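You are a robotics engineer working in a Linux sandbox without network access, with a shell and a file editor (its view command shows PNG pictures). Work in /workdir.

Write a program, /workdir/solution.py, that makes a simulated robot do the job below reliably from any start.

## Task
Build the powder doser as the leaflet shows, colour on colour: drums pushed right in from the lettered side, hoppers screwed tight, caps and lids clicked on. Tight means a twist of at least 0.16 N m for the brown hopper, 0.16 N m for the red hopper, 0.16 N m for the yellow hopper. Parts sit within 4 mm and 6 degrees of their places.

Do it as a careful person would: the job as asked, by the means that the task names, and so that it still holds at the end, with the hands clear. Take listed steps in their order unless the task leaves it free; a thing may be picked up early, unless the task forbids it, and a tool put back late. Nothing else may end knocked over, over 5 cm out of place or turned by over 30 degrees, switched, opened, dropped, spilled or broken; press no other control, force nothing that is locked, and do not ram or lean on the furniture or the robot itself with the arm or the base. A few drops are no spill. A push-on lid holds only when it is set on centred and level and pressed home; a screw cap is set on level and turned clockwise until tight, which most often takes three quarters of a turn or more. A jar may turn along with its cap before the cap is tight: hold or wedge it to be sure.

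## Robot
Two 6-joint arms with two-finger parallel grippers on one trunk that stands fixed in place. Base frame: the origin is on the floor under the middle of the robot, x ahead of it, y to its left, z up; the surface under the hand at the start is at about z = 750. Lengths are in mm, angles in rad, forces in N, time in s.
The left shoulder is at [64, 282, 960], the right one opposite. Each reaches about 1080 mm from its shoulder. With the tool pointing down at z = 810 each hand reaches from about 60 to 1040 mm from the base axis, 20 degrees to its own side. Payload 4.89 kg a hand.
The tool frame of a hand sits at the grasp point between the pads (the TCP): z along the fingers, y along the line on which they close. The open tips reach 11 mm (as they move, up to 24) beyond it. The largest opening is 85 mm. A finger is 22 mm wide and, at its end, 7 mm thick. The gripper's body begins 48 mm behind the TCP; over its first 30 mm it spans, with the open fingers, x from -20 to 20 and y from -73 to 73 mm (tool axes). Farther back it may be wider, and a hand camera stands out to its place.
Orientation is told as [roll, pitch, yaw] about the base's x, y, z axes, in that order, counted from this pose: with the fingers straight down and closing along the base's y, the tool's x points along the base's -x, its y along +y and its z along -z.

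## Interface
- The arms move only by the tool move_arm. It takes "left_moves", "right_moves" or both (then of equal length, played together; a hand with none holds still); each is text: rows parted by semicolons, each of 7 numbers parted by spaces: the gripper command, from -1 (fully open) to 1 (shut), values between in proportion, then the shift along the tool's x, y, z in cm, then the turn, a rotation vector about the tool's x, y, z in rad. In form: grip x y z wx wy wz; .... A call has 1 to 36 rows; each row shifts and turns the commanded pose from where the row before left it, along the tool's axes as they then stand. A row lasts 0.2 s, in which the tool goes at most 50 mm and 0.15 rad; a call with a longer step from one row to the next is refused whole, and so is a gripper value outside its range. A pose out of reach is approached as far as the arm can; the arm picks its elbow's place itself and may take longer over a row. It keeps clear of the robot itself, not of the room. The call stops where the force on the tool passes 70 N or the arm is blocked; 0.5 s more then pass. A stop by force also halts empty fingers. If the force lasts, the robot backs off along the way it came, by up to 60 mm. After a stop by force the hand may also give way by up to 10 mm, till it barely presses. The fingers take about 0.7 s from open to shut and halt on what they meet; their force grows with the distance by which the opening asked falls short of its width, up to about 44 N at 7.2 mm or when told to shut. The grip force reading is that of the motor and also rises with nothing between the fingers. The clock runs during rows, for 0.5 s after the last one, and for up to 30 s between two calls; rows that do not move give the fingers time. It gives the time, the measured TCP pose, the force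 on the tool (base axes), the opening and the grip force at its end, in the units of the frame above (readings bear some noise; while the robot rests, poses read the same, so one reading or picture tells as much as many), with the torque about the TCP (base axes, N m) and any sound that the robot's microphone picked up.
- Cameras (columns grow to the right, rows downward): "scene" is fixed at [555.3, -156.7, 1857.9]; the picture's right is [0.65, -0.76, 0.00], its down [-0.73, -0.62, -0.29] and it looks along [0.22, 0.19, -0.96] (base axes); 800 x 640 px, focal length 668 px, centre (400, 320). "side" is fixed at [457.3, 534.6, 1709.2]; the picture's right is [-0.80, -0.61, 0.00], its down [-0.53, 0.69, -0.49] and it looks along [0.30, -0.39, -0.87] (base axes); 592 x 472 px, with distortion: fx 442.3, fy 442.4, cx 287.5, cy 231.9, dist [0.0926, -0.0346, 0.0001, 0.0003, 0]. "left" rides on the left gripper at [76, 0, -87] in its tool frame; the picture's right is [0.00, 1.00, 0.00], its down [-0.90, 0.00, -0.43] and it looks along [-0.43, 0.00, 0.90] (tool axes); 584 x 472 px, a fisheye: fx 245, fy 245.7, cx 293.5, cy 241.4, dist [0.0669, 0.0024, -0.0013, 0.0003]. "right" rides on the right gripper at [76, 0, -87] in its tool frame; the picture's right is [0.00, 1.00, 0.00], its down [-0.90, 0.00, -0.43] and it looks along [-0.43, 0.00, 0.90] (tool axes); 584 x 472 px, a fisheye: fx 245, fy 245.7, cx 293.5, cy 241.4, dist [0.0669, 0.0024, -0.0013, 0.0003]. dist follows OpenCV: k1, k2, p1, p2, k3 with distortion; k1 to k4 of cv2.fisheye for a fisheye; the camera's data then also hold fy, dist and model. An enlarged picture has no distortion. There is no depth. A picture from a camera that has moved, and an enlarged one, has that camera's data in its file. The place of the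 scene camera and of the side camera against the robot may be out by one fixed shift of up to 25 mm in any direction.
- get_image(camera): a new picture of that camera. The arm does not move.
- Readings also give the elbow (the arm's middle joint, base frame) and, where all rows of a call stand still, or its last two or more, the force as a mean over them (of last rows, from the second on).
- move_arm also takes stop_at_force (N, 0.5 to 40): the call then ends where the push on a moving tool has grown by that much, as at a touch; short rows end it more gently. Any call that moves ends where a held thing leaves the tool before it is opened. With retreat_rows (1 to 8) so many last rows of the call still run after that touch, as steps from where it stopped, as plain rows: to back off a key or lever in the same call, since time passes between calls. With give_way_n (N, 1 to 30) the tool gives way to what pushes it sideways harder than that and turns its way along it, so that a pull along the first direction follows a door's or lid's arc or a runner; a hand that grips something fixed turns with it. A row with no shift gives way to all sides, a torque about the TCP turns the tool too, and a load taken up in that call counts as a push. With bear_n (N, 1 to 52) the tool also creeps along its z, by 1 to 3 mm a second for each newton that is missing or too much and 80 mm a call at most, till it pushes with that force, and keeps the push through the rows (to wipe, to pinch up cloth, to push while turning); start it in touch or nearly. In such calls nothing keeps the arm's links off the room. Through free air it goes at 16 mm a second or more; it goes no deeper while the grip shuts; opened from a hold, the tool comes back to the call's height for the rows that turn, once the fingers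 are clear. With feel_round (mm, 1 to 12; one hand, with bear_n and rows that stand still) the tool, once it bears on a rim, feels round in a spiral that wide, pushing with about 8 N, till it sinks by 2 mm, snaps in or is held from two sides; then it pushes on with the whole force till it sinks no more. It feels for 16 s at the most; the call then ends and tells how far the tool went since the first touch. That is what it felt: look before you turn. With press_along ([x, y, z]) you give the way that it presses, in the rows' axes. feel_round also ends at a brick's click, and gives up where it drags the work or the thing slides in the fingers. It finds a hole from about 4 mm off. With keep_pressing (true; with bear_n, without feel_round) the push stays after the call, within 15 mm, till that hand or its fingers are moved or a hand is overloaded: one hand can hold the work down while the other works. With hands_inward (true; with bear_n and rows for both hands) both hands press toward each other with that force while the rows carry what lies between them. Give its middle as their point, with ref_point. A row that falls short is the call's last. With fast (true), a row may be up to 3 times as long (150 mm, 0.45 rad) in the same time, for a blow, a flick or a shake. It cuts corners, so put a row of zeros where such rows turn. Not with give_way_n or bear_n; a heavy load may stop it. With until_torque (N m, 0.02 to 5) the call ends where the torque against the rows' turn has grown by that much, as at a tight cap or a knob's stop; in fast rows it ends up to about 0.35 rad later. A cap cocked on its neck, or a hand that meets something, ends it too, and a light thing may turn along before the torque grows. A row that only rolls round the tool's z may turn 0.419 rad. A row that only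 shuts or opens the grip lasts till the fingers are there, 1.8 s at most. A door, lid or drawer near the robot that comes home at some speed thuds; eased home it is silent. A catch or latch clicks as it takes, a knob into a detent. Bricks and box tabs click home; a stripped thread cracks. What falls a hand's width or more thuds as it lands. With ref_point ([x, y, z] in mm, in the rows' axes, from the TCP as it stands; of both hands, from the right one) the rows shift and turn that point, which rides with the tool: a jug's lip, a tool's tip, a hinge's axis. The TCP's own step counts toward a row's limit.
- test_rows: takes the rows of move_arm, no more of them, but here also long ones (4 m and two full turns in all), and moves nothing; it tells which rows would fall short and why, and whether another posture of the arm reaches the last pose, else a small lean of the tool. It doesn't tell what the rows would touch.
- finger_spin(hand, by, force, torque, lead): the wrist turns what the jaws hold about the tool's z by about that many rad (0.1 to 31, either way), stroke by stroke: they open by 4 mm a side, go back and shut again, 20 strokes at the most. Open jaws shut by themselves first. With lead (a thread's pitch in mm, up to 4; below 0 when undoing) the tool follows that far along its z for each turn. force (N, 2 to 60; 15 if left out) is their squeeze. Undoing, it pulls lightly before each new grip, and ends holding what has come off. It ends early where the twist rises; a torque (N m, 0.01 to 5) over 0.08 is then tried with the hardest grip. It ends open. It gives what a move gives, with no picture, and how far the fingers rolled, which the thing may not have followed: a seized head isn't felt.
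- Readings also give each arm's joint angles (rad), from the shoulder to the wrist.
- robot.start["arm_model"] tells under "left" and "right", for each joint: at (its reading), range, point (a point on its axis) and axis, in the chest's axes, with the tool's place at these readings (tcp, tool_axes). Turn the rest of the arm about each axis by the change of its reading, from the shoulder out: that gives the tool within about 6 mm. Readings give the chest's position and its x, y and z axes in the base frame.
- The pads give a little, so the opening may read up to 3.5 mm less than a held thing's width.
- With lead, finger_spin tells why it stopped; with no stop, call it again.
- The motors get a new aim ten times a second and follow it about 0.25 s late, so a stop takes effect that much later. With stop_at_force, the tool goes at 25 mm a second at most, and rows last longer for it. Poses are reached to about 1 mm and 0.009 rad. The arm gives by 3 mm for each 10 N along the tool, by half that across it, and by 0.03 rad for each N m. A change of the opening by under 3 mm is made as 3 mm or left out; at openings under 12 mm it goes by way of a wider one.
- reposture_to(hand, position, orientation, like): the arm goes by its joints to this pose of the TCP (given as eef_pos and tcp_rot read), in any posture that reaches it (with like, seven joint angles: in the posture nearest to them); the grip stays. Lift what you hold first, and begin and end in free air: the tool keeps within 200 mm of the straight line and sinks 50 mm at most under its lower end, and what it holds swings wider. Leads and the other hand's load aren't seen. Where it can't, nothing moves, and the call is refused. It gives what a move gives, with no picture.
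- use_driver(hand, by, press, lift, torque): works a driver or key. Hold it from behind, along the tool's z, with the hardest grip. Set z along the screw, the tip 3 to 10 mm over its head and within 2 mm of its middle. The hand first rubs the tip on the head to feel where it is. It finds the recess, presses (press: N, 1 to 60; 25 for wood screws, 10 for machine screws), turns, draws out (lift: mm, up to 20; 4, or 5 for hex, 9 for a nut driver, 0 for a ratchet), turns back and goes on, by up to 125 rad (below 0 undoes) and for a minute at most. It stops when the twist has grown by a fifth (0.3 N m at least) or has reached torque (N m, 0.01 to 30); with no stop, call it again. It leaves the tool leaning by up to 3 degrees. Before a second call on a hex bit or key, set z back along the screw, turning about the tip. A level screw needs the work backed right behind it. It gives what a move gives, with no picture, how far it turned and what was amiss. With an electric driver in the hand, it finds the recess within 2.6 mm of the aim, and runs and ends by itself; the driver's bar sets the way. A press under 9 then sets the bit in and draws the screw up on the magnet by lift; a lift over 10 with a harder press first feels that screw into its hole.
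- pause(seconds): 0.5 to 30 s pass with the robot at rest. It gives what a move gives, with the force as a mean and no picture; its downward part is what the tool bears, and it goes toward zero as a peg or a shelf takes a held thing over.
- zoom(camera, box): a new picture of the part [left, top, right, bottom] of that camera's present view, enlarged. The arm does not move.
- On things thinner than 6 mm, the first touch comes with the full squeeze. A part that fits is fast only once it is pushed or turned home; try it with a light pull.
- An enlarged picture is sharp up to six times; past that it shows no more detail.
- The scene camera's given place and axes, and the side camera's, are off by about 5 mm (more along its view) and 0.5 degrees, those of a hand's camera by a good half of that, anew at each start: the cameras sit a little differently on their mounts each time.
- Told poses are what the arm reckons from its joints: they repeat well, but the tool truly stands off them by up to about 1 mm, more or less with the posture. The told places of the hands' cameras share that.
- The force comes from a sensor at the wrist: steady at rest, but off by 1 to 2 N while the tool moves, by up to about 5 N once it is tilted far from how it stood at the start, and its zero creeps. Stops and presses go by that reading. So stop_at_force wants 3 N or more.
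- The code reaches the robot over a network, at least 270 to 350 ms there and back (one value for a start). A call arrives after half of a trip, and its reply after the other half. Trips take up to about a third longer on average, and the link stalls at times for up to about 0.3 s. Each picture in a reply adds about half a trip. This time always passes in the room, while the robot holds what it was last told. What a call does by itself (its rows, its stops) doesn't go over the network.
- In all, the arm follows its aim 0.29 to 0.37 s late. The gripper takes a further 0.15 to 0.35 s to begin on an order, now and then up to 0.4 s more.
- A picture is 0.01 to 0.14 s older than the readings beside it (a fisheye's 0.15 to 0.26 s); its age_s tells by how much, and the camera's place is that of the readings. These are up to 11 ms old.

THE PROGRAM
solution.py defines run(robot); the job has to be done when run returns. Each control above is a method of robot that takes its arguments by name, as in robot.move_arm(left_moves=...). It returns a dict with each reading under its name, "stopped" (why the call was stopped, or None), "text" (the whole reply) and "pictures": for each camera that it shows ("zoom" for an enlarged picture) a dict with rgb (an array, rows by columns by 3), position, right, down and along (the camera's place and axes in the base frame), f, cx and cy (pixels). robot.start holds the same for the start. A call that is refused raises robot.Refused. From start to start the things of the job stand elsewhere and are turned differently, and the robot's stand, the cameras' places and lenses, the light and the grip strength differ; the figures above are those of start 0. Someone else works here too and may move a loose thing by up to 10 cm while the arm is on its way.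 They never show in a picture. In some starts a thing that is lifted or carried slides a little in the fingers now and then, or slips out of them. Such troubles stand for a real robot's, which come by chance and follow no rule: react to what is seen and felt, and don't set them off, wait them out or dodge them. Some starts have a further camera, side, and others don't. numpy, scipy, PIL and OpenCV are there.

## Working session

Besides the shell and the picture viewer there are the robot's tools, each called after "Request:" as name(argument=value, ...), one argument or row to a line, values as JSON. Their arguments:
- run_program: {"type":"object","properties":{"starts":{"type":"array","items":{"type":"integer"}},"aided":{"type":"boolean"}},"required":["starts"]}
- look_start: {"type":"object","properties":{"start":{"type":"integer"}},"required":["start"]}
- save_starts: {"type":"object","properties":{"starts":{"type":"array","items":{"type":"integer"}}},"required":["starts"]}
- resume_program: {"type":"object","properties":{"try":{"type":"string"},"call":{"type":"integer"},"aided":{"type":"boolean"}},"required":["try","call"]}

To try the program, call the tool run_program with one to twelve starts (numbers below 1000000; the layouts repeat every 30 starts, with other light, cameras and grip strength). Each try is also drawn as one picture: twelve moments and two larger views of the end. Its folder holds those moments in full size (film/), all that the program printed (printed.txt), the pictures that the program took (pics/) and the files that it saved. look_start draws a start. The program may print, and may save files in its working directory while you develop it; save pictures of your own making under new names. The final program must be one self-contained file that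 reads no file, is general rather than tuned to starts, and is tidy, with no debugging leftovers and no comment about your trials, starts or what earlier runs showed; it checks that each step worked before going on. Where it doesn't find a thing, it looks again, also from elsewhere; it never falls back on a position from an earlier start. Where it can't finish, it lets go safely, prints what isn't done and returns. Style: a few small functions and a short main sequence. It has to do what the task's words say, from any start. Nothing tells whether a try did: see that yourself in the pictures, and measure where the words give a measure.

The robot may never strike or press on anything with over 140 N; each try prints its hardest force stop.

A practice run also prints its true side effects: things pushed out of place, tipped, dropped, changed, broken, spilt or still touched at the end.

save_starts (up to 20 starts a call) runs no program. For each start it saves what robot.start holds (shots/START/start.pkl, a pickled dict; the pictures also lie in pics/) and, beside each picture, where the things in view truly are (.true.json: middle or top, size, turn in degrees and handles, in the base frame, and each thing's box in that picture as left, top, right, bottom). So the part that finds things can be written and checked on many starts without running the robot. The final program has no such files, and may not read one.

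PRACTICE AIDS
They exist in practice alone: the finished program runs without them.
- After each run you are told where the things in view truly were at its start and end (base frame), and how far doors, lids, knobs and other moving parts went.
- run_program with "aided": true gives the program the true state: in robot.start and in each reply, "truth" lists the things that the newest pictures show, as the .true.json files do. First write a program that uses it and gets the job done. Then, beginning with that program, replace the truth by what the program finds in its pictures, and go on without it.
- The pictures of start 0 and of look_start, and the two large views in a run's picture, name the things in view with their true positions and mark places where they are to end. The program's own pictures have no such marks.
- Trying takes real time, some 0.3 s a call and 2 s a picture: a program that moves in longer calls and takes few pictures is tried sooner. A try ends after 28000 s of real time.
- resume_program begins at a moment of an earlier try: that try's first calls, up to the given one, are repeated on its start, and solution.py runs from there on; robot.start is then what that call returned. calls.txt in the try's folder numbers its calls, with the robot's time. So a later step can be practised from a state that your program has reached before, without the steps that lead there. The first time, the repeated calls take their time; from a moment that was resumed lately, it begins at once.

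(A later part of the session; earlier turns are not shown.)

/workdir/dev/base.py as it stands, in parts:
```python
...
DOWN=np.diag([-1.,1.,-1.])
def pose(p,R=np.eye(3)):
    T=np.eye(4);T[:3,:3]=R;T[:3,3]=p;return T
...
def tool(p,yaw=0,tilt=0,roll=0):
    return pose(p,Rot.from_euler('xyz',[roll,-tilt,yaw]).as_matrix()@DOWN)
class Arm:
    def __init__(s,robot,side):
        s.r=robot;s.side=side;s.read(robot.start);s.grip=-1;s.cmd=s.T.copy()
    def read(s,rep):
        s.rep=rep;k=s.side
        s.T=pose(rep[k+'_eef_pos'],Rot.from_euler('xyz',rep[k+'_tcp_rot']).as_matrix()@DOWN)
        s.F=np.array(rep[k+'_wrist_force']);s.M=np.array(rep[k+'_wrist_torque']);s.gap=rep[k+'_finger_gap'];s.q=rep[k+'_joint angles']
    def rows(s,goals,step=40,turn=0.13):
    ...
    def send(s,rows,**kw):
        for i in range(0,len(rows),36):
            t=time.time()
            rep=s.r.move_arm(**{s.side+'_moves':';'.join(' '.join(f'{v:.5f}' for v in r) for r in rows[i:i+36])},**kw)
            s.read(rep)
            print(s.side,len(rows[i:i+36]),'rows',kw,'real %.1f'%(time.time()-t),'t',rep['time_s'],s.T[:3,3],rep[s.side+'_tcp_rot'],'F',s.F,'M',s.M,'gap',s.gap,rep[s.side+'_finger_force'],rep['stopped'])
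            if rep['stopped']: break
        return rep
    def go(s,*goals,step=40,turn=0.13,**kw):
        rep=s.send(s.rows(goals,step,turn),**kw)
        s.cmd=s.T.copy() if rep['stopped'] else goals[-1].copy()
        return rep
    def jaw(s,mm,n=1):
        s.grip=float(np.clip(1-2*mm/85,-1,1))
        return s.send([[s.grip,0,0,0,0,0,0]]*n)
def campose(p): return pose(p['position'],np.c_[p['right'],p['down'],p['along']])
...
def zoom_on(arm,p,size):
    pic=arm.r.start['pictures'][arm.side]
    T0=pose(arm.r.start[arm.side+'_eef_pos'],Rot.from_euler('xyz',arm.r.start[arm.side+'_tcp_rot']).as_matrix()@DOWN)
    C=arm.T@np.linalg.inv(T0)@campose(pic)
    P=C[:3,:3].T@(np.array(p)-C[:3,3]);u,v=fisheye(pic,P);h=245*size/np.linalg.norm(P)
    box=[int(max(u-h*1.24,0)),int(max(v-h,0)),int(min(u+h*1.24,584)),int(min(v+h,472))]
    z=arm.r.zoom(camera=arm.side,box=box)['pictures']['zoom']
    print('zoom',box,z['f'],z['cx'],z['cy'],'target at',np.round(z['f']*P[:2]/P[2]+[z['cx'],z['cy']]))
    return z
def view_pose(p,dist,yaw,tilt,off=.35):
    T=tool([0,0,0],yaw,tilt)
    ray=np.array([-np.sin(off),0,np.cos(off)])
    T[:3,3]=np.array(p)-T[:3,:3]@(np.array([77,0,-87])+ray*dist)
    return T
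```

```bash
cd /workdir && ls shots/14 shots/14/pics && python3 -c "
import json
for s in (14,5,7):
    j=json.load(open(f'shots/{s}/pics/000_scene.true.json'))
    print(s, type(j), j.keys() if isinstance(j,dict) else len(j))
    for t in (j if isinstance(j,list) else j.get('things',[])): print(t)
"; cat runs/005_start14/printed.txt | tail -40
```

```text
shots/14:
pics
start.pkl

shots/14/pics:
000_left.json
000_left.png
000_left.true.json
000_right.json
000_right.png
000_right.true.json
000_scene.json
000_scene.png
000_scene.true.json
000_side.json
000_side.png
000_side.true.json
14 <class 'dict'> dict_keys(['time_s', 'things'])
{'name': 'doser plinth', 'centre': [695.0, 50.0, 758.0], 'size': [330.0, 110.0, 16.0], 'yaw': -90.0, 'tilt': 0, 'foot_top_z': [750.0, 766.0], 'box': [333, 312, 516, 438]}
{'name': 'doser bridge', 'centre': [819.0, 44.0, 758.0], 'size': [324.0, 56.0, 16.0], 'yaw': -87.0, 'tilt': 0, 'foot_top_z': [750.0, 766.0], 'box': [366, 382, 534, 492]}
{'name': 'beech upright', 'centre': [818.0, 268.0, 813.0], 'size': [16.0, 54.0, 106.0], 'yaw': -88.0, 'tilt': 0, 'foot_top_z': [760.0, 865.0], 'box': [549, 366, 578, 398]}
{'name': 'beech upright', 'centre': [805.0, -165.0, 813.0], 'size': [16.0, 54.0, 106.0], 'yaw': -90.0, 'tilt': 0, 'foot_top_z': [760.0, 865.0], 'box': [331, 464, 354, 498]}
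{'name': 'portion cup', 'centre': [618.0, 272.0, 778.0], 'size': [53.0, 53.0, 36.0], 'yaw': -88.0, 'tilt': 0, 'foot_top_z': [760.0, 796.0], 'box': [500, 270, 530, 299]}
{'name': 'brown valve housing', 'centre': [557.0, 160.0, 779.0], 'size': [44.0, 44.0, 58.0], 'yaw': 74.0, 'tilt': 0, 'foot_top_z': [750.0, 808.0], 'box': [432, 267, 460, 296]}
{'name': 'dosing drum', 'centre': [616.0, 357.0, 776.0], 'size': [26.0, 53.0, 26.0], 'yaw': -88.0, 'tilt': 0, 'foot_top_z': [763.0, 789.0], 'box': [543, 256, 564, 280]}
{'name': 'portion cup', 'centre': [525.0, 267.0, 768.0], 'size': [53.0, 53.0, 36.0], 'yaw': -13.0, 'tilt': 0, 'foot_top_z': [750.0, 786.0], 'box': [475, 228, 504, 258]}
{'name': 'red valve housing', 'centre': [587.0, -52.0, 779.0], 'size': [44.0, 44.0, 58.0], 'yaw': 40.0, 'tilt': 0, 'foot_top_z': [750.0, 808.0], 'box': [333, 328, 365, 361]}
{'name': 'dosing drum', 'centre': [574.0, -186.0, 771.0], 'size': [26.0, 53.0, 26.0], 'yaw': 61.0, 'tilt': 12, 'foot_top_z': [752.0, 789.0]}
{'name': 'portion cup', 'centre': [869.0, -239.0, 768.0], 'size': [53.0, 53.0, 36.0], 'yaw': -56.0, 'tilt': 0, 'foot_top_z': [750.0, 786.0], 'box': [306, 516, 336, 547]}
{'name': 'yellow valve housing', 'centre': [879.0, -320.0, 779.0], 'size': [44.0, 44.0, 58.0], 'yaw': 29.0, 'tilt': 0, 'foot_top_z': [750.0, 808.0], 'box': [264, 538, 300, 575]}
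{'name': 'dosing drum', 'centre': [605.0, -295.0, 776.0], 'size': [26.0, 53.0, 26.0], 'yaw': -90.0, 'tilt': 0, 'foot_top_z': [763.0, 789.0], 'box': [222, 395, 244, 426]}
{'name': 'black locking cap', 'centre': [833.0, 360.0, 768.0], 'size': [22.0, 22.0, 17.0], 'yaw': 143.0, 'tilt': 0, 'foot_top_z': [760.0, 777.0], 'box': [600, 364, 614, 377]}
{'name': 'black locking cap', 'centre': [782.0, -263.0, 768.0], 'size': [22.0, 22.0, 17.0], 'yaw': -58.0, 'tilt': 0, 'foot_top_z': [760.0, 777.0], 'box': [283, 485, 297, 498]}
{'name': 'brown hopper', 'centre': [871.0, 460.0, 782.0], 'size': [56.0, 56.0, 78.0], 'yaw': -20.0, 'tilt': 96, 'foot_top_z': [749.0, 815.0], 'box': [645, 341, 692, 391]}
5 <class 'dict'> dict_keys(['time_s', 'things'])
{'name': 'doser plinth', 'centre': [726.0, 52.0, 758.0], 'size': [330.0, 110.0, 16.0], 'yaw': -85.0, 'tilt': 0, 'foot_top_z': [750.0, 766.0], 'box': [363, 228, 552, 303]}
{'name': 'doser bridge', 'centre': [865.0, 43.0, 758.0], 'size': [324.0, 56.0, 16.0], 'yaw': -88.0, 'tilt': 0, 'foot_top_z': [750.0, 766.0], 'box': [379, 165, 565, 219]}
{'name': 'beech upright', 'centre': [838.0, 270.0, 813.0], 'size': [16.0, 54.0, 106.0], 'yaw': -93.0, 'tilt': 0, 'foot_top_z': [760.0, 865.0], 'box': [332, 153, 351, 199]}
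{'name': 'beech upright', 'centre': [855.0, -165.0, 813.0], 'size': [16.0, 54.0, 106.0], 'yaw': -90.0, 'tilt': 0, 'foot_top_z': [760.0, 865.0], 'box': [583, 183, 605, 228]}
{'name': 'portion cup', 'centre': [604.0, 24.0, 768.0], 'size': [53.0, 53.0, 36.0], 'yaw': -106.0, 'tilt': 0, 'foot_top_z': [750.0, 786.0], 'box': [446, 316, 478, 349]}
{'name': 'brown valve housing', 'centre': [758.0, 487.0, 789.0], 'size': [44.0, 44.0, 58.0], 'yaw': 89.0, 'tilt': 0, 'foot_top_z': [760.0, 818.0], 'box': [193, 185, 227, 220]}
{'name': 'dosing drum', 'centre': [644.0, 376.0, 776.0], 'size': [26.0, 53.0, 26.0], 'yaw': -93.0, 'tilt': 0, 'foot_top_z': [763.0, 789.0], 'box': [250, 261, 270, 294]}
{'name': 'portion cup', 'centre': [588.0, 196.0, 768.0], 'size': [53.0, 53.0, 36.0], 'yaw': 171.0, 'tilt': 0, 'foot_top_z': [750.0, 786.0], 'box': [352, 322, 375, 342]}
{'name': 'red valve housing', 'centre': [942.0, -253.0, 779.0], 'size': [44.0, 44.0, 58.0], 'yaw': 144.0, 'tilt': 0, 'foot_top_z': [750.0, 808.0], 'box': [627, 153, 666, 192]}
{'name': 'dosing drum', 'centre': [599.0, -164.0, 762.0], 'size': [26.0, 53.0, 26.0], 'yaw': -26.0, 'tilt': 5, 'foot_top_z': [747.0, 777.0], 'box': [555, 343, 588, 370]}
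{'name': 'portion cup', 'centre': [716.0, -168.0, 778.0], 'size': [53.0, 53.0, 36.0], 'yaw': 2.0, 'tilt': 0, 'foot_top_z': [760.0, 796.0], 'box': [568, 269, 601, 303]}
{'name': 'yellow valve housing', 'centre': [946.0, -336.0, 779.0], 'size': [44.0, 44.0, 58.0], 'yaw': -100.0, 'tilt': 0, 'foot_top_z': [750.0, 808.0], 'box': [676, 159, 712, 196]}
{'name': 'dosing drum', 'centre': [570.0, -276.0, 762.0], 'size': [26.0, 53.0, 26.0], 'yaw': 9.0, 'tilt': 5, 'foot_top_z': [747.0, 777.0], 'box': [619, 375, 653, 391]}
{'name': 'black locking cap', 'centre': [928.0, 456.0, 758.0], 'size': [22.0, 22.0, 17.0], 'yaw': 158.0, 'tilt': 0, 'foot_top_z': [750.0, 767.0], 'box': [244, 118, 258, 133]}
{'name': 'black locking cap', 'centre': [794.0, -161.0, 768.0], 'size': [22.0, 22.0, 17.0], 'yaw': 96.0, 'tilt': 0, 'foot_top_z': [760.0, 777.0], 'box': [576, 238, 590, 254]}
{'name': 'brown hopper', 'centre': [867.0, 518.0, 778.0], 'size': [56.0, 56.0, 78.0], 'yaw': 61.0, 'tilt': 90, 'foot_top_z': [739.0, 817.0], 'box': [181, 122, 232, 173]}
7 <class 'dict'> dict_keys(['time_s', 'things'])
{'name': 'doser plinth', 'centre': [739.0, -46.0, 758.0], 'size': [330.0, 110.0, 16.0], 'yaw': -93.0, 'tilt': 0, 'foot_top_z': [750.0, 766.0], 'box': [318, 222, 418, 370]}
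{'name': 'doser bridge', 'centre': [880.0, -45.0, 758.0], 'size': [324.0, 56.0, 16.0], 'yaw': -93.0, 'tilt': 0, 'foot_top_z': [750.0, 766.0], 'box': [271, 208, 352, 343]}
{'name': 'beech upright', 'centre': [842.0, 174.0, 813.0], 'size': [16.0, 54.0, 106.0], 'yaw': -89.0, 'tilt': 0, 'foot_top_z': [760.0, 865.0], 'box': [270, 360, 303, 376]}
{'name': 'beech upright', 'centre': [855.0, -265.0, 813.0], 'size': [16.0, 54.0, 106.0], 'yaw': -90.0, 'tilt': 0, 'foot_top_z': [760.0, 865.0], 'box': [340, 171, 367, 197]}
{'name': 'portion cup', 'centre': [571.0, 152.0, 768.0], 'size': [53.0, 53.0, 36.0], 'yaw': 122.0, 'tilt': 0, 'foot_top_z': [750.0, 786.0], 'box': [396, 390, 420, 415]}
{'name': 'brown valve housing', 'centre': [658.0, 207.0, 789.0], 'size': [44.0, 44.0, 58.0], 'yaw': -167.0, 'tilt': 0, 'foot_top_z': [760.0, 818.0], 'box': [350, 401, 374, 424]}
{'name': 'dosing drum', 'centre': [702.0, 340.0, 772.0], 'size': [26.0, 53.0, 26.0], 'yaw': -94.0, 'tilt': 5, 'foot_top_z': [757.0, 787.0], 'box': [309, 454, 335, 474]}
{'name': 'portion cup', 'centre': [769.0, 411.0, 774.0], 'size': [53.0, 53.0, 36.0], 'yaw': -6.0, 'tilt': 21, 'foot_top_z': [747.0, 802.0], 'box': [266, 471, 293, 500]}
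{'name': 'red valve housing', 'centre': [607.0, -43.0, 779.0], 'size': [44.0, 44.0, 58.0], 'yaw': 174.0, 'tilt': 0, 'foot_top_z': [750.0, 808.0], 'box': [410, 300, 436, 328]}
{'name': 'dosing drum', 'centre': [655.0, -345.0, 776.0], 'size': [26.0, 53.0, 26.0], 'yaw': -90.0, 'tilt': 0, 'foot_top_z': [763.0, 789.0], 'box': [436, 179, 460, 196]}
{'name': 'portion cup', 'centre': [592.0, -215.0, 768.0], 'size': [53.0, 53.0, 36.0], 'yaw': 138.0, 'tilt': 0, 'foot_top_z': [750.0, 786.0], 'box': [443, 234, 467, 259]}
{'name': 'yellow valve housing', 'centre': [858.0, -339.0, 789.0], 'size': [44.0, 44.0, 58.0], 'yaw': -174.0, 'tilt': 0, 'foot_top_z': [760.0, 818.0], 'box': [353, 144, 377, 171]}
{'name': 'dosing drum', 'centre': [655.0, -395.0, 776.0], 'size': [26.0, 53.0, 26.0], 'yaw': -90.0, 'tilt': 0, 'foot_top_z': [763.0, 789.0], 'box': [443, 160, 467, 177]}
{'name': 'black locking cap', 'centre': [843.0, 268.0, 768.0], 'size': [22.0, 22.0, 17.0], 'yaw': 99.0, 'tilt': 0, 'foot_top_z': [760.0, 777.0], 'box': [269, 404, 281, 414]}
{'name': 'black locking cap', 'centre': [938.0, -370.0, 758.0], 'size': [22.0, 22.0, 17.0], 'yaw': -159.0, 'tilt': 0, 'foot_top_z': [750.0, 767.0], 'box': [334, 136, 345, 148]}
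{'name': 'brown hopper', 'centre': [872.0, 430.0, 780.0], 'size': [56.0, 56.0, 78.0], 'yaw': 65.0, 'tilt': 75, 'foot_top_z': [744.0, 817.0], 'box': [213, 453, 255, 496]}
left 1 rows {} real 1.9 t 151.7 [832.4 360.5 791. ] [-0.002, 0.004, 0.0] F [0.  0.2 0.5] M [-0.06 -0.02  0.02] gap 44.8 0.0 None
left 6 rows {} real 1.3 t 153.9 [832.7 361.3 998.8] [-0.002, 0.004, 0.0] F [0.2 0.3 0.1] M [-0.05  0.   -0.01] gap 44.8 0.0 None
left 3 rows {} real 1.5 t 155.6 [719.3 358.6 999. ] [-0.002, 0.002, 0.002] F [ 0.4 -0.1  0.6] M [0.   0.05 0.  ] gap 44.8 0.2 None
left 1 rows {} real 0.6 t 156.7 [719.7 358.6 998.9] [-0.002, 0.004, 0.0] F [0.2 0.  0.3] M [-0.02  0.01  0.01] gap 44.8 0.1 None
left 9 rows {} real 1.5 t 159.4 [719.4 357.5 797.7] [-0.002, 0.004, 0.0] F [ 0.3 -0.2  0.6] M [-0.01  0.03  0.01] gap 44.8 0.0 None
left 2 rows {} real 1.9 t 161.3 [719.4 357.7 797.8] [-0.002, 0.004, 0.0] F [ 0.4 -0.1  0.6] M [-0.02  0.06  0.01] gap 17.6 35.0 None
left 9 rows {} real 3.1 t 164.1 [719.1 358.5 998.9] [-0.002, 0.004, 0.0] F [ 0.  -0.3  0. ] M [ 0.04 -0.03  0.01] gap 17.6 34.6 None
left 9 rows {} real 3.3 t 166.9 [560.4  59.7 999.7] [0.001, 0.004, 0.904] F [ 0.7 -0.1 -0.3] M [-0.01  0.08  0.  ] gap 17.6 35.3 None
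right 12 rows {} real 3.1 t 170.3 [ 483.9  -35.  1016.3] [-0.007, -1.217, 0.906] F [ 3.1 -2.8 -2.6] M [ 0.48 -0.05  0.59] gap 85.1 0.0 None
right 1 rows {} real 1.1 t 171.5 [ 484.4  -35.1 1016.1] [0.0, -1.218, 0.899] F [ 3.4 -2.6 -2.9] M [ 0.5  -0.05  0.6 ] gap 85.1 0.1 None
zoom [239, 174, 345, 260] 1306.2 300.5 427.1 target at [297. 301.]
left 13 rows {} real 3.8 t 175.5 [560.4  60.5 999.3] [-0.002, 0.004, -0.665] F [0.4 0.1 0.4] M [-0.03  0.04 -0.01] gap 17.6 35.2 None
zoom [239, 174, 345, 260] 1306.2 300.5 427.1 target at [297. 301.]
left 14 rows {} real 4.1 t 179.8 [572.2  74.8 991.7] [-0.002, 0.803, 0.904] F [ 0.8 -1.2  1.7] M [ 0.25 -0.08 -0.14] gap 17.6 34.8 None
left 1 rows {} real 1.0 t 180.9 [571.9  74.8 991.7] [-0.002, 0.801, 0.901] F [ 1.2 -1.2  1.4] M [ 0.22 -0.03 -0.16] gap 17.6 34.5 None
zoom [239, 174, 345, 260] 1306.2 300.5 427.1 target at [297. 301.]
right 12 rows {} real 3.4 t 185.0 [ 479.6 -249.9 1050.6] [-0.003, -0.002, 0.0] F [0.4 0.2 0.2] M [-0.02  0.06  0.  ] gap 85.1 0.1 None
left 10 rows {} real 3.8 t 188.1 [718.8 358.7 998.4] [-0.002, 0.002, 0.004] F [0.2 0.1 0.2] M [-0.03  0.    0.  ] gap 17.6 34.9 None
left 9 rows {} real 3.0 t 190.8 [718.6 357.8 797.7] [0.0, 0.0, 0.004] F [-0.8 -0.4  3.7] M [-0.01 -0.01  0.01] gap 17.6 34.7 None
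left 1 rows {} real 1.8 t 192.5 [718.6 357.8 797.7] [0.0, 0.0, 0.004] F [ 0.3 -0.3  0.7] M [0.02 0.03 0.02] gap 45.4 0.0 None
left 6 rows {} real 1.2 t 194.7 [718.8 358.5 998.9] [0.0, 0.0, 0.004] F [ 0.6 -0.1  0.2] M [-0.01  0.06  0.  ] gap 45.4 0.0 None
left 4 rows {} real 1.2 t 196.4 [817.6 269.  999. ] [-0.004, 0.009, 0.035] F [ 0.1 -0.1  0.3] M [-0.01  0.    0.  ] gap 45.4 0.1 None
left 1 rows {} real 1.6 t 198.0 [817.6 269.1 998.7] [-0.005, 0.007, 0.035] F [-0.1 -0.2  0.7] M [ 0.03 -0.01  0.01] gap 40.3 0.0 None
left 7 rows {} real 1.5 t 200.4 [817.8 269.2 843. ] [-0.005, 0.007, 0.035] F [ 0.4 -0.2  0.8] M [0.   0.05 0.01] gap 40.3 0.0 None
left 2 rows {} real 1.8 t 202.2 [817.7 269.3 843.2] [-0.005, 0.006, 0.035] F [0.3 0.1 0.5] M [0.01 0.02 0.02] gap 16.0 34.8 None
left 7 rows {} real 2.5 t 204.5 [817.6 269.3 998.9] [-0.005, 0.007, 0.035] F [ 0.2  0.1 -0.5] M [-0.05  0.02  0.01] gap 16.0 34.6 None
left 9 rows {} real 2.9 t 207.4 [ 559.9   59.5 1000. ] [0.002, 0.006, 0.9] F [ 0.4 -0.2  0. ] M [0.02 0.05 0.01] gap 16.0 34.8 None
right 12 rows {} real 4.0 t 210.8 [ 484.3  -34.7 1008.1] [-0.012, -1.222, 0.911] F [ 3.4 -2.6 -3.1] M [ 0.52 -0.07  0.6 ] gap 85.1 0.0 None
right 1 rows {} real 1.1 t 212.0 [ 484.4  -34.8 1008. ] [-0.007, -1.222, 0.908] F [ 2.7 -2.9 -3. ] M [ 0.52 -0.09  0.56] gap 85.1 0.0 None
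zoom [202, 144, 382, 290] 732.5 297.1 373.6 target at [294. 301.]
left 13 rows {} real 4.0 t 216.0 [ 560.5   60.1 1000.1] [-0.004, 0.002, -0.663] F [ 0.5  0.  -0.2] M [-0.02  0.06  0.  ] gap 16.0 34.7 None
zoom [202, 144, 382, 290] 732.5 297.1 373.6 target at [294. 301.]
left 14 rows {} real 4.2 t 220.3 [575.3  79.5 989.2] [-0.004, 0.81, 0.902] F [ 1.4 -1.3  1.7] M [ 0.3  -0.04 -0.19] gap 16.0 34.7 None
left 1 rows {} real 1.8 t 221.5 [575.4  79.6 989.1] [-0.003, 0.808, 0.899] F [ 1.1 -1.7  1.4] M [ 0.31 -0.05 -0.19] gap 16.0 35.2 None
zoom [202, 144, 382, 290] 732.5 297.1 373.6 target at [294. 301.]
right 12 rows {} real 3.7 t 225.5 [ 479.8 -249.2 1050.6] [-0.001, -0.002, -0.002] F [-0.1 -0.2 -0.2] M [ 0.03 -0.01  0.  ] gap 85.1 0.1 None
left 9 rows {} real 3.2 t 228.2 [818.1 270.2 999.2] [-0.002, 0.005, 0.042] F [ 0.5 -0.5 -0.3] M [ 0.04  0.05 -0.02] gap 16.0 35.2 None
left 7 rows {} real 2.8 t 230.6 [817.  269.1 843.3] [-0.002, 0.006, 0.038] F [-0.3 -0.2 -0.1] M [ 0.   -0.05  0.  ] gap 16.0 34.7 None
left 1 rows {} real 2.4 t 232.3 [817.3 269.2 843.3] [-0.004, 0.006, 0.038] F [ 0.3 -0.1  0.1] M [-0.02  0.03  0.01] gap 40.0 0.0 None
left 4 rows {} real 1.9 t 234.0 [818.  269.3 999.3] [-0.004, 0.006, 0.038] F [0.3 0.1 0. ] M [-0.02  0.03 -0.01] gap 40.0 0.0 None
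```

View /workdir/start0/pics/000_scene.png

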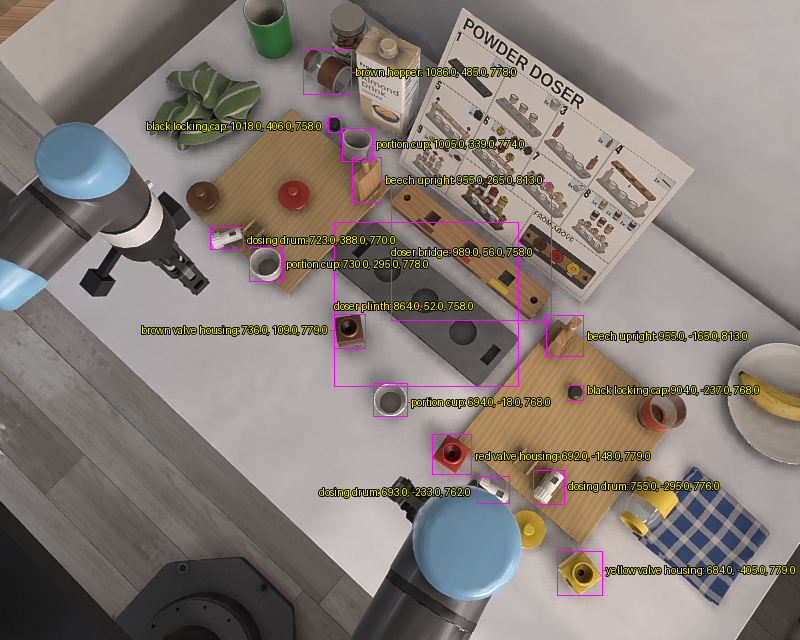

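```bash
cd /workdir && cat >> dev/base.py <<'EOF'
def tip(g): return np.sqrt(57.5**2-(g/2-5.5)**2)-33
d=np.radians
def note(*a): print('##',*a)
def up(T,h): T=T.copy();T[2,3]+=h;return T
def at_z(T,z): T=T.copy();T[2,3]=z;return T
def take(A,p,yaw,g0,w,high=960):
    G=tool([p[0],p[1],p[2]+tip(w)],yaw);A.grip=1-2*g0/85
    A.go(at_z(A.cmd,max(high,A.cmd[2,3])),at_z(G,high),up(G,15));A.go(G,step=8);A.jaw(0,2);A.go(at_z(G,high),step=30);return G
def sound(rep): print('   TEXT',[l for l in rep['text'].split('\n') if not l.startswith(('left_','right_','chest','time_s'))])
EOF
cat > /tmp/e1.py <<'EOF'
def run(robot):
    L=Arm(robot,'left');R=Arm(robot,'right')
    R.go(tool([480,-330,1050]))
    def put(A,p,yaw,w,open_,start=14,f=10):
        G=tool([p[0],p[1],p[2]+tip(w)],yaw)
        A.go(at_z(G,960),up(G,start+10));A.go(up(G,start),step=4)
        note('insert to',G[:3,3].round(1))
        sound(A.go(up(G,-4),step=2,stop_at_force=f))
        A.jaw(open_);A.go(at_z(A.cmd,960))
    note('cup1');take(L,[525.5,267.8,772],0,70,52);put(L,[695,135,778],0,52,62)
    note('cup2 off 1.2');take(L,[618,272,782],0,70,52);put(L,[695+1.2,50,778],0,52,62)
    note('upright L');take(L,[818,269,820],d(2),40,16);put(L,[695,195,816.5],0,16,30)
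    L.go(tool([520,330,1050]))
    note('cup3');take(R,[869,-239,772],0,70,52);put(R,[695,-35,778],0,52,62)
    note('upright R');take(R,[805,-165,820],0,40,16);put(R,[695,-95,816.5],0,16,30)
    R.go(tool([480,-330,1050]))
    robot.get_image(camera='scene')
    L.go(view_pose([695,50,800],330,0,0.2));L.go(L.cmd);zoom_on(L,[695,50,800],150)
EOF
cat dev/base.py /tmp/e1.py > solution.py
```

```text
(no output)
```

Request:
run_program(
  starts=[14],
  aided=true,
)

```text
start 14: the program ran to its end; ended at 113 s after 52 calls; force stops 0; side effects: none; picture: runs/006_start14/film.png
truly, at the start (base frame, mm): doser plinth middle [695.0, 50.0, 758.0], turned -90.0 degrees; doser bridge middle [819.0, 44.0, 758.0], turned -87.0 degrees; beech upright middle [818.0, 268.0, 813.0], turned -88.0 degrees; beech upright middle [805.0, -165.0, 813.0], turned -90.0 degrees; portion cup middle [618.0, 272.0, 778.0], turned -88.0 degrees; brown valve housing middle [557.0, 160.0, 779.0], turned 74.0 degrees; dosing drum middle [616.0, 357.0, 776.0], turned -88.0 degrees; portion cup middle [525.0, 267.0, 768.0], turned -13.0 degrees; red valve housing middle [587.0, -52.0, 779.0], turned 40.0 degrees; dosing drum middle [574.0, -186.0, 771.0], turned 61.0 degrees; portion cup middle [869.0, -239.0, 768.0], turned -56.0 degrees; yellow valve housing middle [879.0, -320.0, 779.0], turned 29.0 degrees; dosing drum middle [605.0, -295.0, 776.0], turned -90.0 degrees; black locking cap middle [833.0, 360.0, 768.0], turned 143.0 degrees; black locking cap middle [782.0, -263.0, 768.0], turned -58.0 degrees; brown hopper middle [871.0, 460.0, 782.0], turned -20.0 degrees
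truly, at the end (base frame, mm): doser plinth middle [695.0, 50.0, 758.0], turned -90.0 degrees; doser bridge middle [819.0, 44.0, 758.0], turned -87.0 degrees; beech upright middle [695.0, 195.0, 809.0], turned -90.0 degrees; beech upright middle [695.0, -95.0, 809.0], turned -90.0 degrees; portion cup middle [696.0, 49.0, 774.0], turned -89.0 degrees; brown valve housing middle [557.0, 160.0, 779.0], turned 74.0 degrees; dosing drum middle [616.0, 357.0, 776.0], turned -88.0 degrees; portion cup middle [694.0, 134.0, 774.0], turned -13.0 degrees; red valve housing middle [587.0, -52.0, 779.0], turned 40.0 degrees; dosing drum middle [574.0, -186.0, 771.0], turned 61.0 degrees; portion cup middle [695.0, -35.0, 774.0], turned -56.0 degrees; yellow valve housing middle [879.0, -320.0, 779.0], turned 29.0 degrees; dosing drum middle [605.0, -295.0, 776.0], turned -90.0 degrees; black locking cap middle [833.0, 360.0, 768.0], turned 143.0 degrees; black locking cap middle [782.0, -263.0, 768.0], turned -58.0 degrees; brown hopper middle [871.0, 460.0, 782.0], turned -20.0 degrees
.02  0.02] gap 53.8 34.5 stopped in row 9 (right hand): the force on the tool changed by as much as was asked; the commanded pose now lies on the row's line, as far along as the tool got
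   TEXT ["right joints allow a turn about the tool's z of: [2.618, -3.316]", "stopped in row 9 (right hand): the force on the tool changed by as much as was asked; the commanded pose now lies on the row's line, as far along as the tool got"]
right 1 rows {} real 1.2 t 83.4 [694.9 -34.2 799.2] [0.0, -0.002, 0.002] F [-0.1  0.   0.3] M [0.   0.   0.02] gap 62.1 0.0 None
right 5 rows {} real 1.8 t 85.3 [694.6 -34.2 960.1] [0.0, -0.002, 0.002] F [-0.3  0.3 -0.1] M [-0.05 -0.04 -0.01] gap 62.1 0.1 None
## upright R
right 9 rows {} real 2.2 t 88.8 [ 804.9 -164.8  859.4] [0.0, -0.002, 0.002] F [-0.4 -0.1  0.2] M [ 0.02 -0.06  0.01] gap 40.0 0.0 None
right 2 rows {} real 1.4 t 90.2 [ 804.7 -164.9  843.8] [0.0, 0.0, 0.002] F [-0.2  0.3  0.3] M [-0.03 -0.02  0.01] gap 40.0 0.1 None
right 2 rows {} real 2.0 t 92.1 [ 804.7 -165.   843.9] [0.0, -0.002, 0.002] F [-0.5  0.1  0.3] M [-0.05 -0.06  0.02] gap 16.0 35.2 None
right 4 rows {} real 2.2 t 93.8 [ 804.8 -165.4  959.3] [0.0, 0.0, 0.002] F [ 0.2  0.6 -0.8] M [-0.07  0.04 -0.01] gap 16.0 34.2 None
right 7 rows {} real 3.1 t 96.2 [694.4 -94.9 864.3] [0.0, -0.002, 0.002] F [-0.3  0.3 -0.1] M [-0.03 -0.04  0.01] gap 16.0 34.6 None
right 3 rows {} real 1.6 t 97.7 [694.6 -94.9 855.5] [0.0, 0.0, 0.002] F [-0.1  0.5  0. ] M [-0.08  0.    0.02] gap 16.0 34.9 None
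## insert to [695.  -95.  840.9]
right 9 rows {'stop_at_force': 10} real 3.2 t 100.5 [695.  -94.6 840.3] [-0.002, 0.0, 0.002] F [-1.5 -0.3  7.1] M [-0.08 -0.02 -0.01] gap 16.0 34.4 None
   TEXT ["right joints allow a turn about the tool's z of: [2.618, -3.316]"]
right 1 rows {} real 2.6 t 102.4 [694.9 -94.6 840.3] [0.0, 0.0, 0.002] F [0.3 0.  0.2] M [0.02 0.05 0.01] gap 30.1 0.1 None
right 4 rows {} real 1.1 t 104.1 [694.8 -95.  960.2] [0.0, -0.002, 0.002] F [ 0.1  0.3 -0.6] M [-0.05  0.02  0.  ] gap 30.1 0.0 None
right 9 rows {} real 1.6 t 106.8 [ 479.2 -329.9 1049.9] [0.002, -0.004, 0.002] F [ 0.1  0.7 -0.1] M [-0.09  0.03 -0.01] gap 30.1 0.0 None
left 8 rows {} real 2.0 t 110.8 [ 616.3   51.6 1011.7] [0.003, -0.195, 0.005] F [-1.   0.4 -0.1] M [-0.08 -0.15 -0.01] gap 30.1 0.0 None
left 1 rows {} real 1.1 t 112.8 [ 615.8   50.7 1011.8] [0.003, -0.195, 0.005] F [-0.9  0.5  0.2] M [-0.08 -0.1  -0.02] gap 30.1 0.0 None
zoom [153, 107, 430, 329] 429.9 296.9 346.1 target at [294. 306.]
```

```bash
cd /workdir; grep -A1 "## insert" runs/006_start14/printed.txt | cut -c1-190; tail -5 runs/006_start14/calls.txt | cut -c1-150; ls runs/006_start14/pics
```

```text
## insert to [695.  135.  798.7]
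left 9 rows {'stop_at_force': 10} real 3.0 t 18.7 [694.6 134.9 799. ] [0.0, -0.002, 0.0] F [-2.7  0.1  9.5] M [-0.02  0.02 -0.01] gap 53.8 35.1 None
--
## insert to [696.2  50.  798.7]
left 9 rows {'stop_at_force': 10} real 3.4 t 39.2 [695.9  49.5 799.1] [0.0, -0.002, 0.0] F [0.3 0.1 0.6] M [-0.03  0.    0.  ] gap 52.8 35.0 stopped in row 9 (left hand): the force on the to
--
## insert to [695.  195.  840.9]
left 9 rows {'stop_at_force': 10} real 2.9 t 58.1 [695.2 195.5 840.6] [0.005, 0.003, 0.004] F [-2.3  0.1  7.3] M [0.02 0.04 0.03] gap 16.0 35.6 None
--
## insert to [695.  -35.  798.7]
right 9 rows {'stop_at_force': 10} real 3.0 t 82.1 [694.9 -34.2 799.2] [0.0, -0.002, 0.002] F [ 0.  -0.1  0.5] M [ 0.02 -0.02  0.02] gap 53.8 34.5 stopped in row 9 (right hand): the force on
--
## insert to [695.  -95.  840.9]
right 9 rows {'stop_at_force': 10} real 3.2 t 100.5 [695.  -94.6 840.3] [-0.002, 0.0, 0.002] F [-1.5 -0.3  7.1] M [-0.08 -0.02 -0.01] gap 16.0 34.4 None
48 106.8 s move_arm
49 107.2 s get_image
50 110.8 s move_arm
51 112.8 s move_arm
52 113.1 s zoom
000_left.json
000_left.png
000_right.json
000_right.png
000_scene.json
000_scene.png
000_side.json
000_side.png
066_scene.json
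066_scene.png
069_zoom.json
069_zoom.png
```

```bash
cd /workdir && python3 - <<'EOF'
s=open('dev/base.py').read()
s=s.replace("s.r=robot;s.side=side;s.read(robot.start);s.grip=-1;s.cmd=s.T.copy()","s.r=robot;s.side=side;s.read(robot.start if side+'_eef_pos' in robot.start else robot.pause(seconds=.5));s.grip=1 if s.rep[side+'_finger_force']>10 else 1-2*s.gap/85;s.grip=max(s.grip,-1);s.cmd=s.T.copy()")
s=s.replace("print(s.side,len(rows[i:i+36]),'rows',kw,'real %.1f'%(time.time()-t),'t',rep['time_s'],s.T[:3,3],rep[s.side+'_tcp_rot'],'F',s.F,'M',s.M,'gap',s.gap,rep[s.side+'_finger_force'],rep['stopped'])",
"if kw or rep['stopped'] or s.loud: s.tell(kw)")
s=s.replace("    def go(s,","""    loud=False
    def tell(s,kw=''):
        rep=s.rep;print(s.side[0],kw,s.T[:3,3],rep[s.side+'_tcp_rot'],'F',s.F,'M',s.M,'gap',s.gap,rep[s.side+'_finger_force'],(rep['stopped'] or '')[:90]);sound(rep)
    def go(s,""")
s=s.replace("""def sound(rep): print('   TEXT',[l for l in rep['text'].split('\\n') if not l.startswith(('left_','right_','chest','time_s'))])""",
"""def sound(rep):
    t=[l for l in rep['text'].split('\\n') if not l.startswith(('left_','right_','chest','time_s','stopped in row')) and 'joints allow' not in l]
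    if t: print('   TEXT',t)""")
s=s.replace("""    pic=arm.r.start['pictures'][arm.side]
    T0=pose(arm.r.start[arm.side+'_eef_pos'],Rot.from_euler('xyz',arm.r.start[arm.side+'_tcp_rot']).as_matrix()@DOWN)
    C=arm.T@np.linalg.inv(T0)@campose(pic)
""","""    pic=dict(f=245,fy=245.7,cx=293.5,cy=241.4,dist=[0.0669,0.0024,-0.0013,0.0003])
    C=arm.T@pose([76,0,-87],np.array([[0,1,0],[-.903,0,-.43],[-.43,0,.903]]).T)
""")
s=s.replace("    print('zoom',box,z['f'],z['cx'],z['cy'],'target at',np.round(z['f']*P[:2]/P[2]+[z['cx'],z['cy']]))\n","")
s=s.replace("def run(robot)","def run_old(robot)")
s+='''def truth(rep,*names):
    for t in rep.get('truth',[]):
        if any(n in t['name'] for n in names): print('   TRUE',t['name'],t['centre'],t['yaw'],t['tilt'])
def peek(robot,*names):
    truth(robot.get_image(camera='scene'),*names)
'''
open('dev/base.py','w').write(s)
EOF
cat > /tmp/e2.py <<'EOF'
def run(robot):
    L=Arm(robot,'left');R=Arm(robot,'right')
    note('bridge');take(L,[819,44,753],d(93),72,56);L.tell()
    G=tool([695,50,834+3+tip(56)],d(90))
    L.go(up(G,60));L.go(up(G,34),step=8);L.tell()
    for h in (28,24,20,10,0,-3):
        if L.go(up(G,h),step=2,stop_at_force=10)['stopped']: break
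    L.jaw(70);L.go(at_z(L.cmd,1000));peek(robot,'plinth','bridge','upright')
    note('cap');take(L,[833,360.5,766],0,45,22,high=1000);L.tell()
    G=tool([695,195,850+6+tip(22)],0)
    L.go(at_z(G,1000),up(G,25));L.go(up(G,16),step=4)
    for h in (12,10,8,6,4,2,0,-2,-4,-6,-8,-10):
        L.go(up(G,h),step=2);L.tell(h)
        if L.F[2]>35: break
    peek(robot,'cap')
    L.jaw(40);L.go(at_z(L.cmd,1000));peek(robot,'cap')
EOF
cat dev/base.py /tmp/e2.py > solution.py
```

```text
(no output)
```

Request:
resume_program(
  try="runs/006_start14",
  call=51,
  aided=true,
)

```text
start 14: the program ran to its end; ended at 175 s after 37 calls; force stops 0; side effects: none; picture: runs/007_start14/film.png
truly, at the start (base frame, mm): doser plinth middle [695.0, 50.0, 758.0], turned -90.0 degrees; doser bridge middle [819.0, 44.0, 758.0], turned -87.0 degrees; beech upright middle [818.0, 268.0, 813.0], turned -88.0 degrees; beech upright middle [805.0, -165.0, 813.0], turned -90.0 degrees; portion cup middle [618.0, 272.0, 778.0], turned -88.0 degrees; brown valve housing middle [557.0, 160.0, 779.0], turned 74.0 degrees; dosing drum middle [616.0, 357.0, 776.0], turned -88.0 degrees; portion cup middle [525.0, 267.0, 768.0], turned -13.0 degrees; red valve housing middle [587.0, -52.0, 779.0], turned 40.0 degrees; dosing drum middle [574.0, -186.0, 771.0], turned 61.0 degrees; portion cup middle [869.0, -239.0, 768.0], turned -56.0 degrees; yellow valve housing middle [879.0, -320.0, 779.0], turned 29.0 degrees; dosing drum middle [605.0, -295.0, 776.0], turned -90.0 degrees; black locking cap middle [833.0, 360.0, 768.0], turned 143.0 degrees; black locking cap middle [782.0, -263.0, 768.0], turned -58.0 degrees; brown hopper middle [871.0, 460.0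, 782.0], turned -20.0 degrees
truly, at the end (base frame, mm): doser plinth middle [695.0, 50.0, 758.0], turned -90.0 degrees; doser bridge middle [812.0, 63.0, 758.0], turned -87.0 degrees; beech upright middle [695.0, 194.0, 809.0], turned -90.0 degrees; beech upright middle [695.0, -95.0, 809.0], turned -90.0 degrees; portion cup middle [696.0, 49.0, 774.0], turned -89.0 degrees; brown valve housing middle [557.0, 160.0, 779.0], turned 74.0 degrees; dosing drum middle [616.0, 357.0, 776.0], turned -88.0 degrees; portion cup middle [694.0, 134.0, 774.0], turned -13.0 degrees; red valve housing middle [587.0, -52.0, 779.0], turned 40.0 degrees; dosing drum middle [574.0, -186.0, 771.0], turned 61.0 degrees; portion cup middle [695.0, -35.0, 774.0], turned -56.0 degrees; yellow valve housing middle [879.0, -320.0, 779.0], turned 29.0 degrees; dosing drum middle [605.0, -295.0, 776.0], turned -90.0 degrees; black locking cap middle [695.0, 194.0, 861.0], turned 146.0 degrees; black locking cap middle [782.0, -263.0, 768.0], turned -58.0 degrees; brown hopper middle [871.0, 460.0, 782.0], turned -20.0 degrees
2 0.1 0.5] M [-0.03  0.01  0.03] gap 0.0 28.9 
l {'stop_at_force': 10} [695.1  49.7 884.9] [0.002, -0.002, 1.572] F [ 0.3 -0.1  0.8] M [-0.02  0.02  0.01] gap 0.0 28.0 
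l {'stop_at_force': 10} [694.9  49.8 880.7] [0.002, -0.004, 1.572] F [ 0.2 -0.6  0.8] M [0.04 0.   0.03] gap 0.0 28.3 
l {'stop_at_force': 10} [694.9  49.8 876.6] [0.002, -0.004, 1.572] F [ 0.2 -0.4  0.5] M [0.03 0.01 0.01] gap 0.0 28.4 
l {'stop_at_force': 10} [694.9  49.7 867.3] [0.002, -0.004, 1.572] F [-0.1 -0.2  0.7] M [ 0.   -0.02  0.01] gap 0.0 28.4 
l {'stop_at_force': 10} [694.9  49.8 856.9] [0.002, -0.002, 1.572] F [0.3 0.2 0.7] M [-0.05  0.03  0.02] gap 0.0 28.0 
l {'stop_at_force': 10} [694.8  49.7 853.9] [0.002, -0.004, 1.572] F [0.4 0.3 0.3] M [-0.08  0.07  0.02] gap 0.0 28.2 
   TRUE doser plinth [695.0, 50.0, 758.0] -90.0 0
   TRUE doser bridge [812.0, 63.0, 758.0] -87.0 0
   TRUE beech upright [695.0, 195.0, 809.0] -90.0 0
   TRUE beech upright [695.0, -95.0, 809.0] -90.0 0
## cap
l  [ 832.3  360.3 1000.1] [0.0, 0.0, 0.0] F [ 0.1 -0.6 -0.3] M [0.08 0.   0.  ] gap 22.7 34.9 
l 12 [694.6 194.4 892.4] [0.0, 0.0, 0.0] F [ 0.3 -0.2  0.6] M [0.04 0.01 0.  ] gap 22.7 35.4 
l 10 [694.7 194.6 890.3] [0.0, 0.0, 0.0] F [ 0.1 -0.6  0.2] M [ 0.07 -0.01  0.  ] gap 22.7 34.5 
l 8 [694.7 194.6 889.3] [0.0, 0.0, 0.0] F [ 0.1 -0.3  2.3] M [0.08 0.04 0.  ] gap 22.7 34.5 
l 6 [694.6 194.5 886.2] [0.0, 0.0, 0.0] F [-0.1 -0.3  0.5] M [ 0.04 -0.03  0.01] gap 22.7 34.9 
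l 4 [694.6 194.5 884.3] [0.0, 0.0, 0.0] F [0.1 0.1 0.4] M [-0.02 -0.02  0.02] gap 22.7 34.8 
l 2 [694.8 194.5 883.9] [0.0, -0.001, 0.0] F [-0.5  0.1  4. ] M [ 0.03 -0.02  0.01] gap 22.7 34.9 
l 0 [695.  194.5 883.9] [0.0, -0.001, 0.0] F [-1.   0.2  6.4] M [ 0.02 -0.02  0.01] gap 22.7 34.4 
l -2 [695.  194.5 883.8] [0.0, -0.001, 0.0] F [-1.8  0.5 10.7] M [0.02 0.04 0.01] gap 22.7 35.0 
l -4 [695.2 194.4 883.6] [0.0, -0.003, 0.0] F [-2.5  0.6 14.6] M [0.01 0.08 0.01] gap 22.7 35.0 
l -6 [695.3 194.4 882.8] [0.002, -0.001, -0.002] F [-4.1  1.1 17.6] M [ 0.06  0.08 -0.01] gap 22.7 34.1 
   TEXT ['heard: snap']
l -8 [695.5 194.3 882.7] [0.0, -0.003, -0.002] F [-4.4  0.8 21.2] M [ 0.05  0.06 -0.03] gap 22.7 35.2 
l -10 [695.3 194.6 881.5] [0.0, -0.007, -0.002] F [-2.2  0.6 22.8] M [ 0.04  0.05 -0.11] gap 22.4 35.0 
   TRUE black locking cap [696.0, 194.0, 861.0] 146.0 0
   TRUE black locking cap [782.0, -263.0, 768.0] -58.0 0
   TRUE black locking cap [695.0, 194.0, 861.0] 146.0 0
   TRUE black locking cap [782.0, -263.0, 768.0] -58.0 0
```

```bash
cd /workdir && head -8 runs/007_start14/printed.txt | cut -c1-220; cat runs/007_start14/calls.txt | sed -n 50,66p
```

```text
## bridge
l {} [819.3  44.1 846.1] [0.0, -0.002, 1.62] F [-0.1  0.1  0.1] M [-0.05 -0.01 -0.02] gap 0.0 28.6 stopped in row 3 (left hand): the held thing left the tool; the commanded pose is now the 
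l  [819.3  44.1 846.1] [0.0, -0.002, 1.62] F [-0.1  0.1  0.1] M [-0.05 -0.01 -0.02] gap 0.0 28.6 stopped in row 3 (left hand): the held thing left the tool; the commanded pose is now the 
l  [694.7  50.1 890.6] [0.002, -0.004, 1.572] F [0.2 0.1 0.5] M [-0.03  0.01  0.03] gap 0.0 28.9 
l {'stop_at_force': 10} [695.1  49.7 884.9] [0.002, -0.002, 1.572] F [ 0.3 -0.1  0.8] M [-0.02  0.02  0.01] gap 0.0 28.0 
l {'stop_at_force': 10} [694.9  49.8 880.7] [0.002, -0.004, 1.572] F [ 0.2 -0.6  0.8] M [0.04 0.   0.03] gap 0.0 28.3 
l {'stop_at_force': 10} [694.9  49.8 876.6] [0.002, -0.004, 1.572] F [ 0.2 -0.4  0.5] M [0.03 0.01 0.01] gap 0.0 28.4 
l {'stop_at_force': 10} [694.9  49.7 867.3] [0.002, -0.004, 1.572] F [-0.1 -0.2  0.7] M [ 0.   -0.02  0.01] gap 0.0 28.4 
50 110.8 s move_arm
51 112.8 s move_arm
52 118.1 s move_arm
53 119.5 s move_arm
54 121.8 s move_arm
55 123.3 s move_arm
56 125.1 s move_arm
57 126.8 s move_arm
58 128.3 s move_arm
59 129.7 s move_arm
60 131.2 s move_arm
61 133.1 s move_arm
62 135.3 s move_arm
63 136.6 s move_arm
64 138.5 s move_arm
65 140.2 s move_arm
66 140.5 s get_image
```

View /workdir/runs/007_start14/film.png

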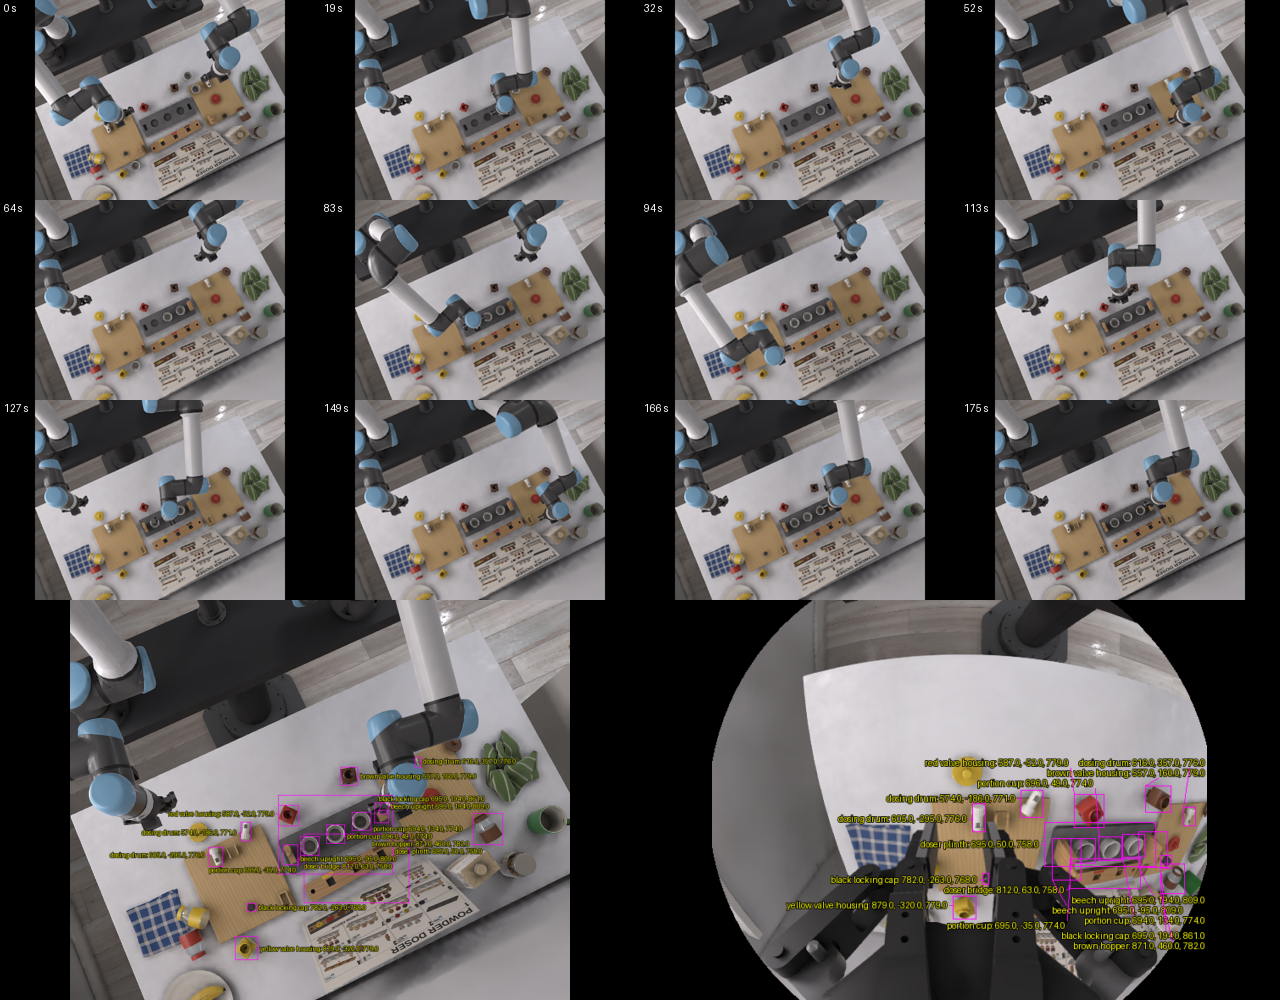

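```bash
cd /workdir
cat > /tmp/e2.py <<'EOF'
def run(robot):
    L=Arm(robot,'left');R=Arm(robot,'right');L.loud=True
    G=tool([819,44,753+tip(56)],d(93));L.grip=1-2*72/85
    L.go(at_z(L.cmd,1000),at_z(G,1000),up(G,15));L.go(G,step=8);L.jaw(0,2);peek(robot,'bridge')
    for h in (5,20,50,100,190):
        L.go(up(G,h),step=15)
        if L.gap<5: break
    peek(robot,'bridge')
EOF
cat dev/base.py /tmp/e2.py > solution.py
```

```text
(no output)
```

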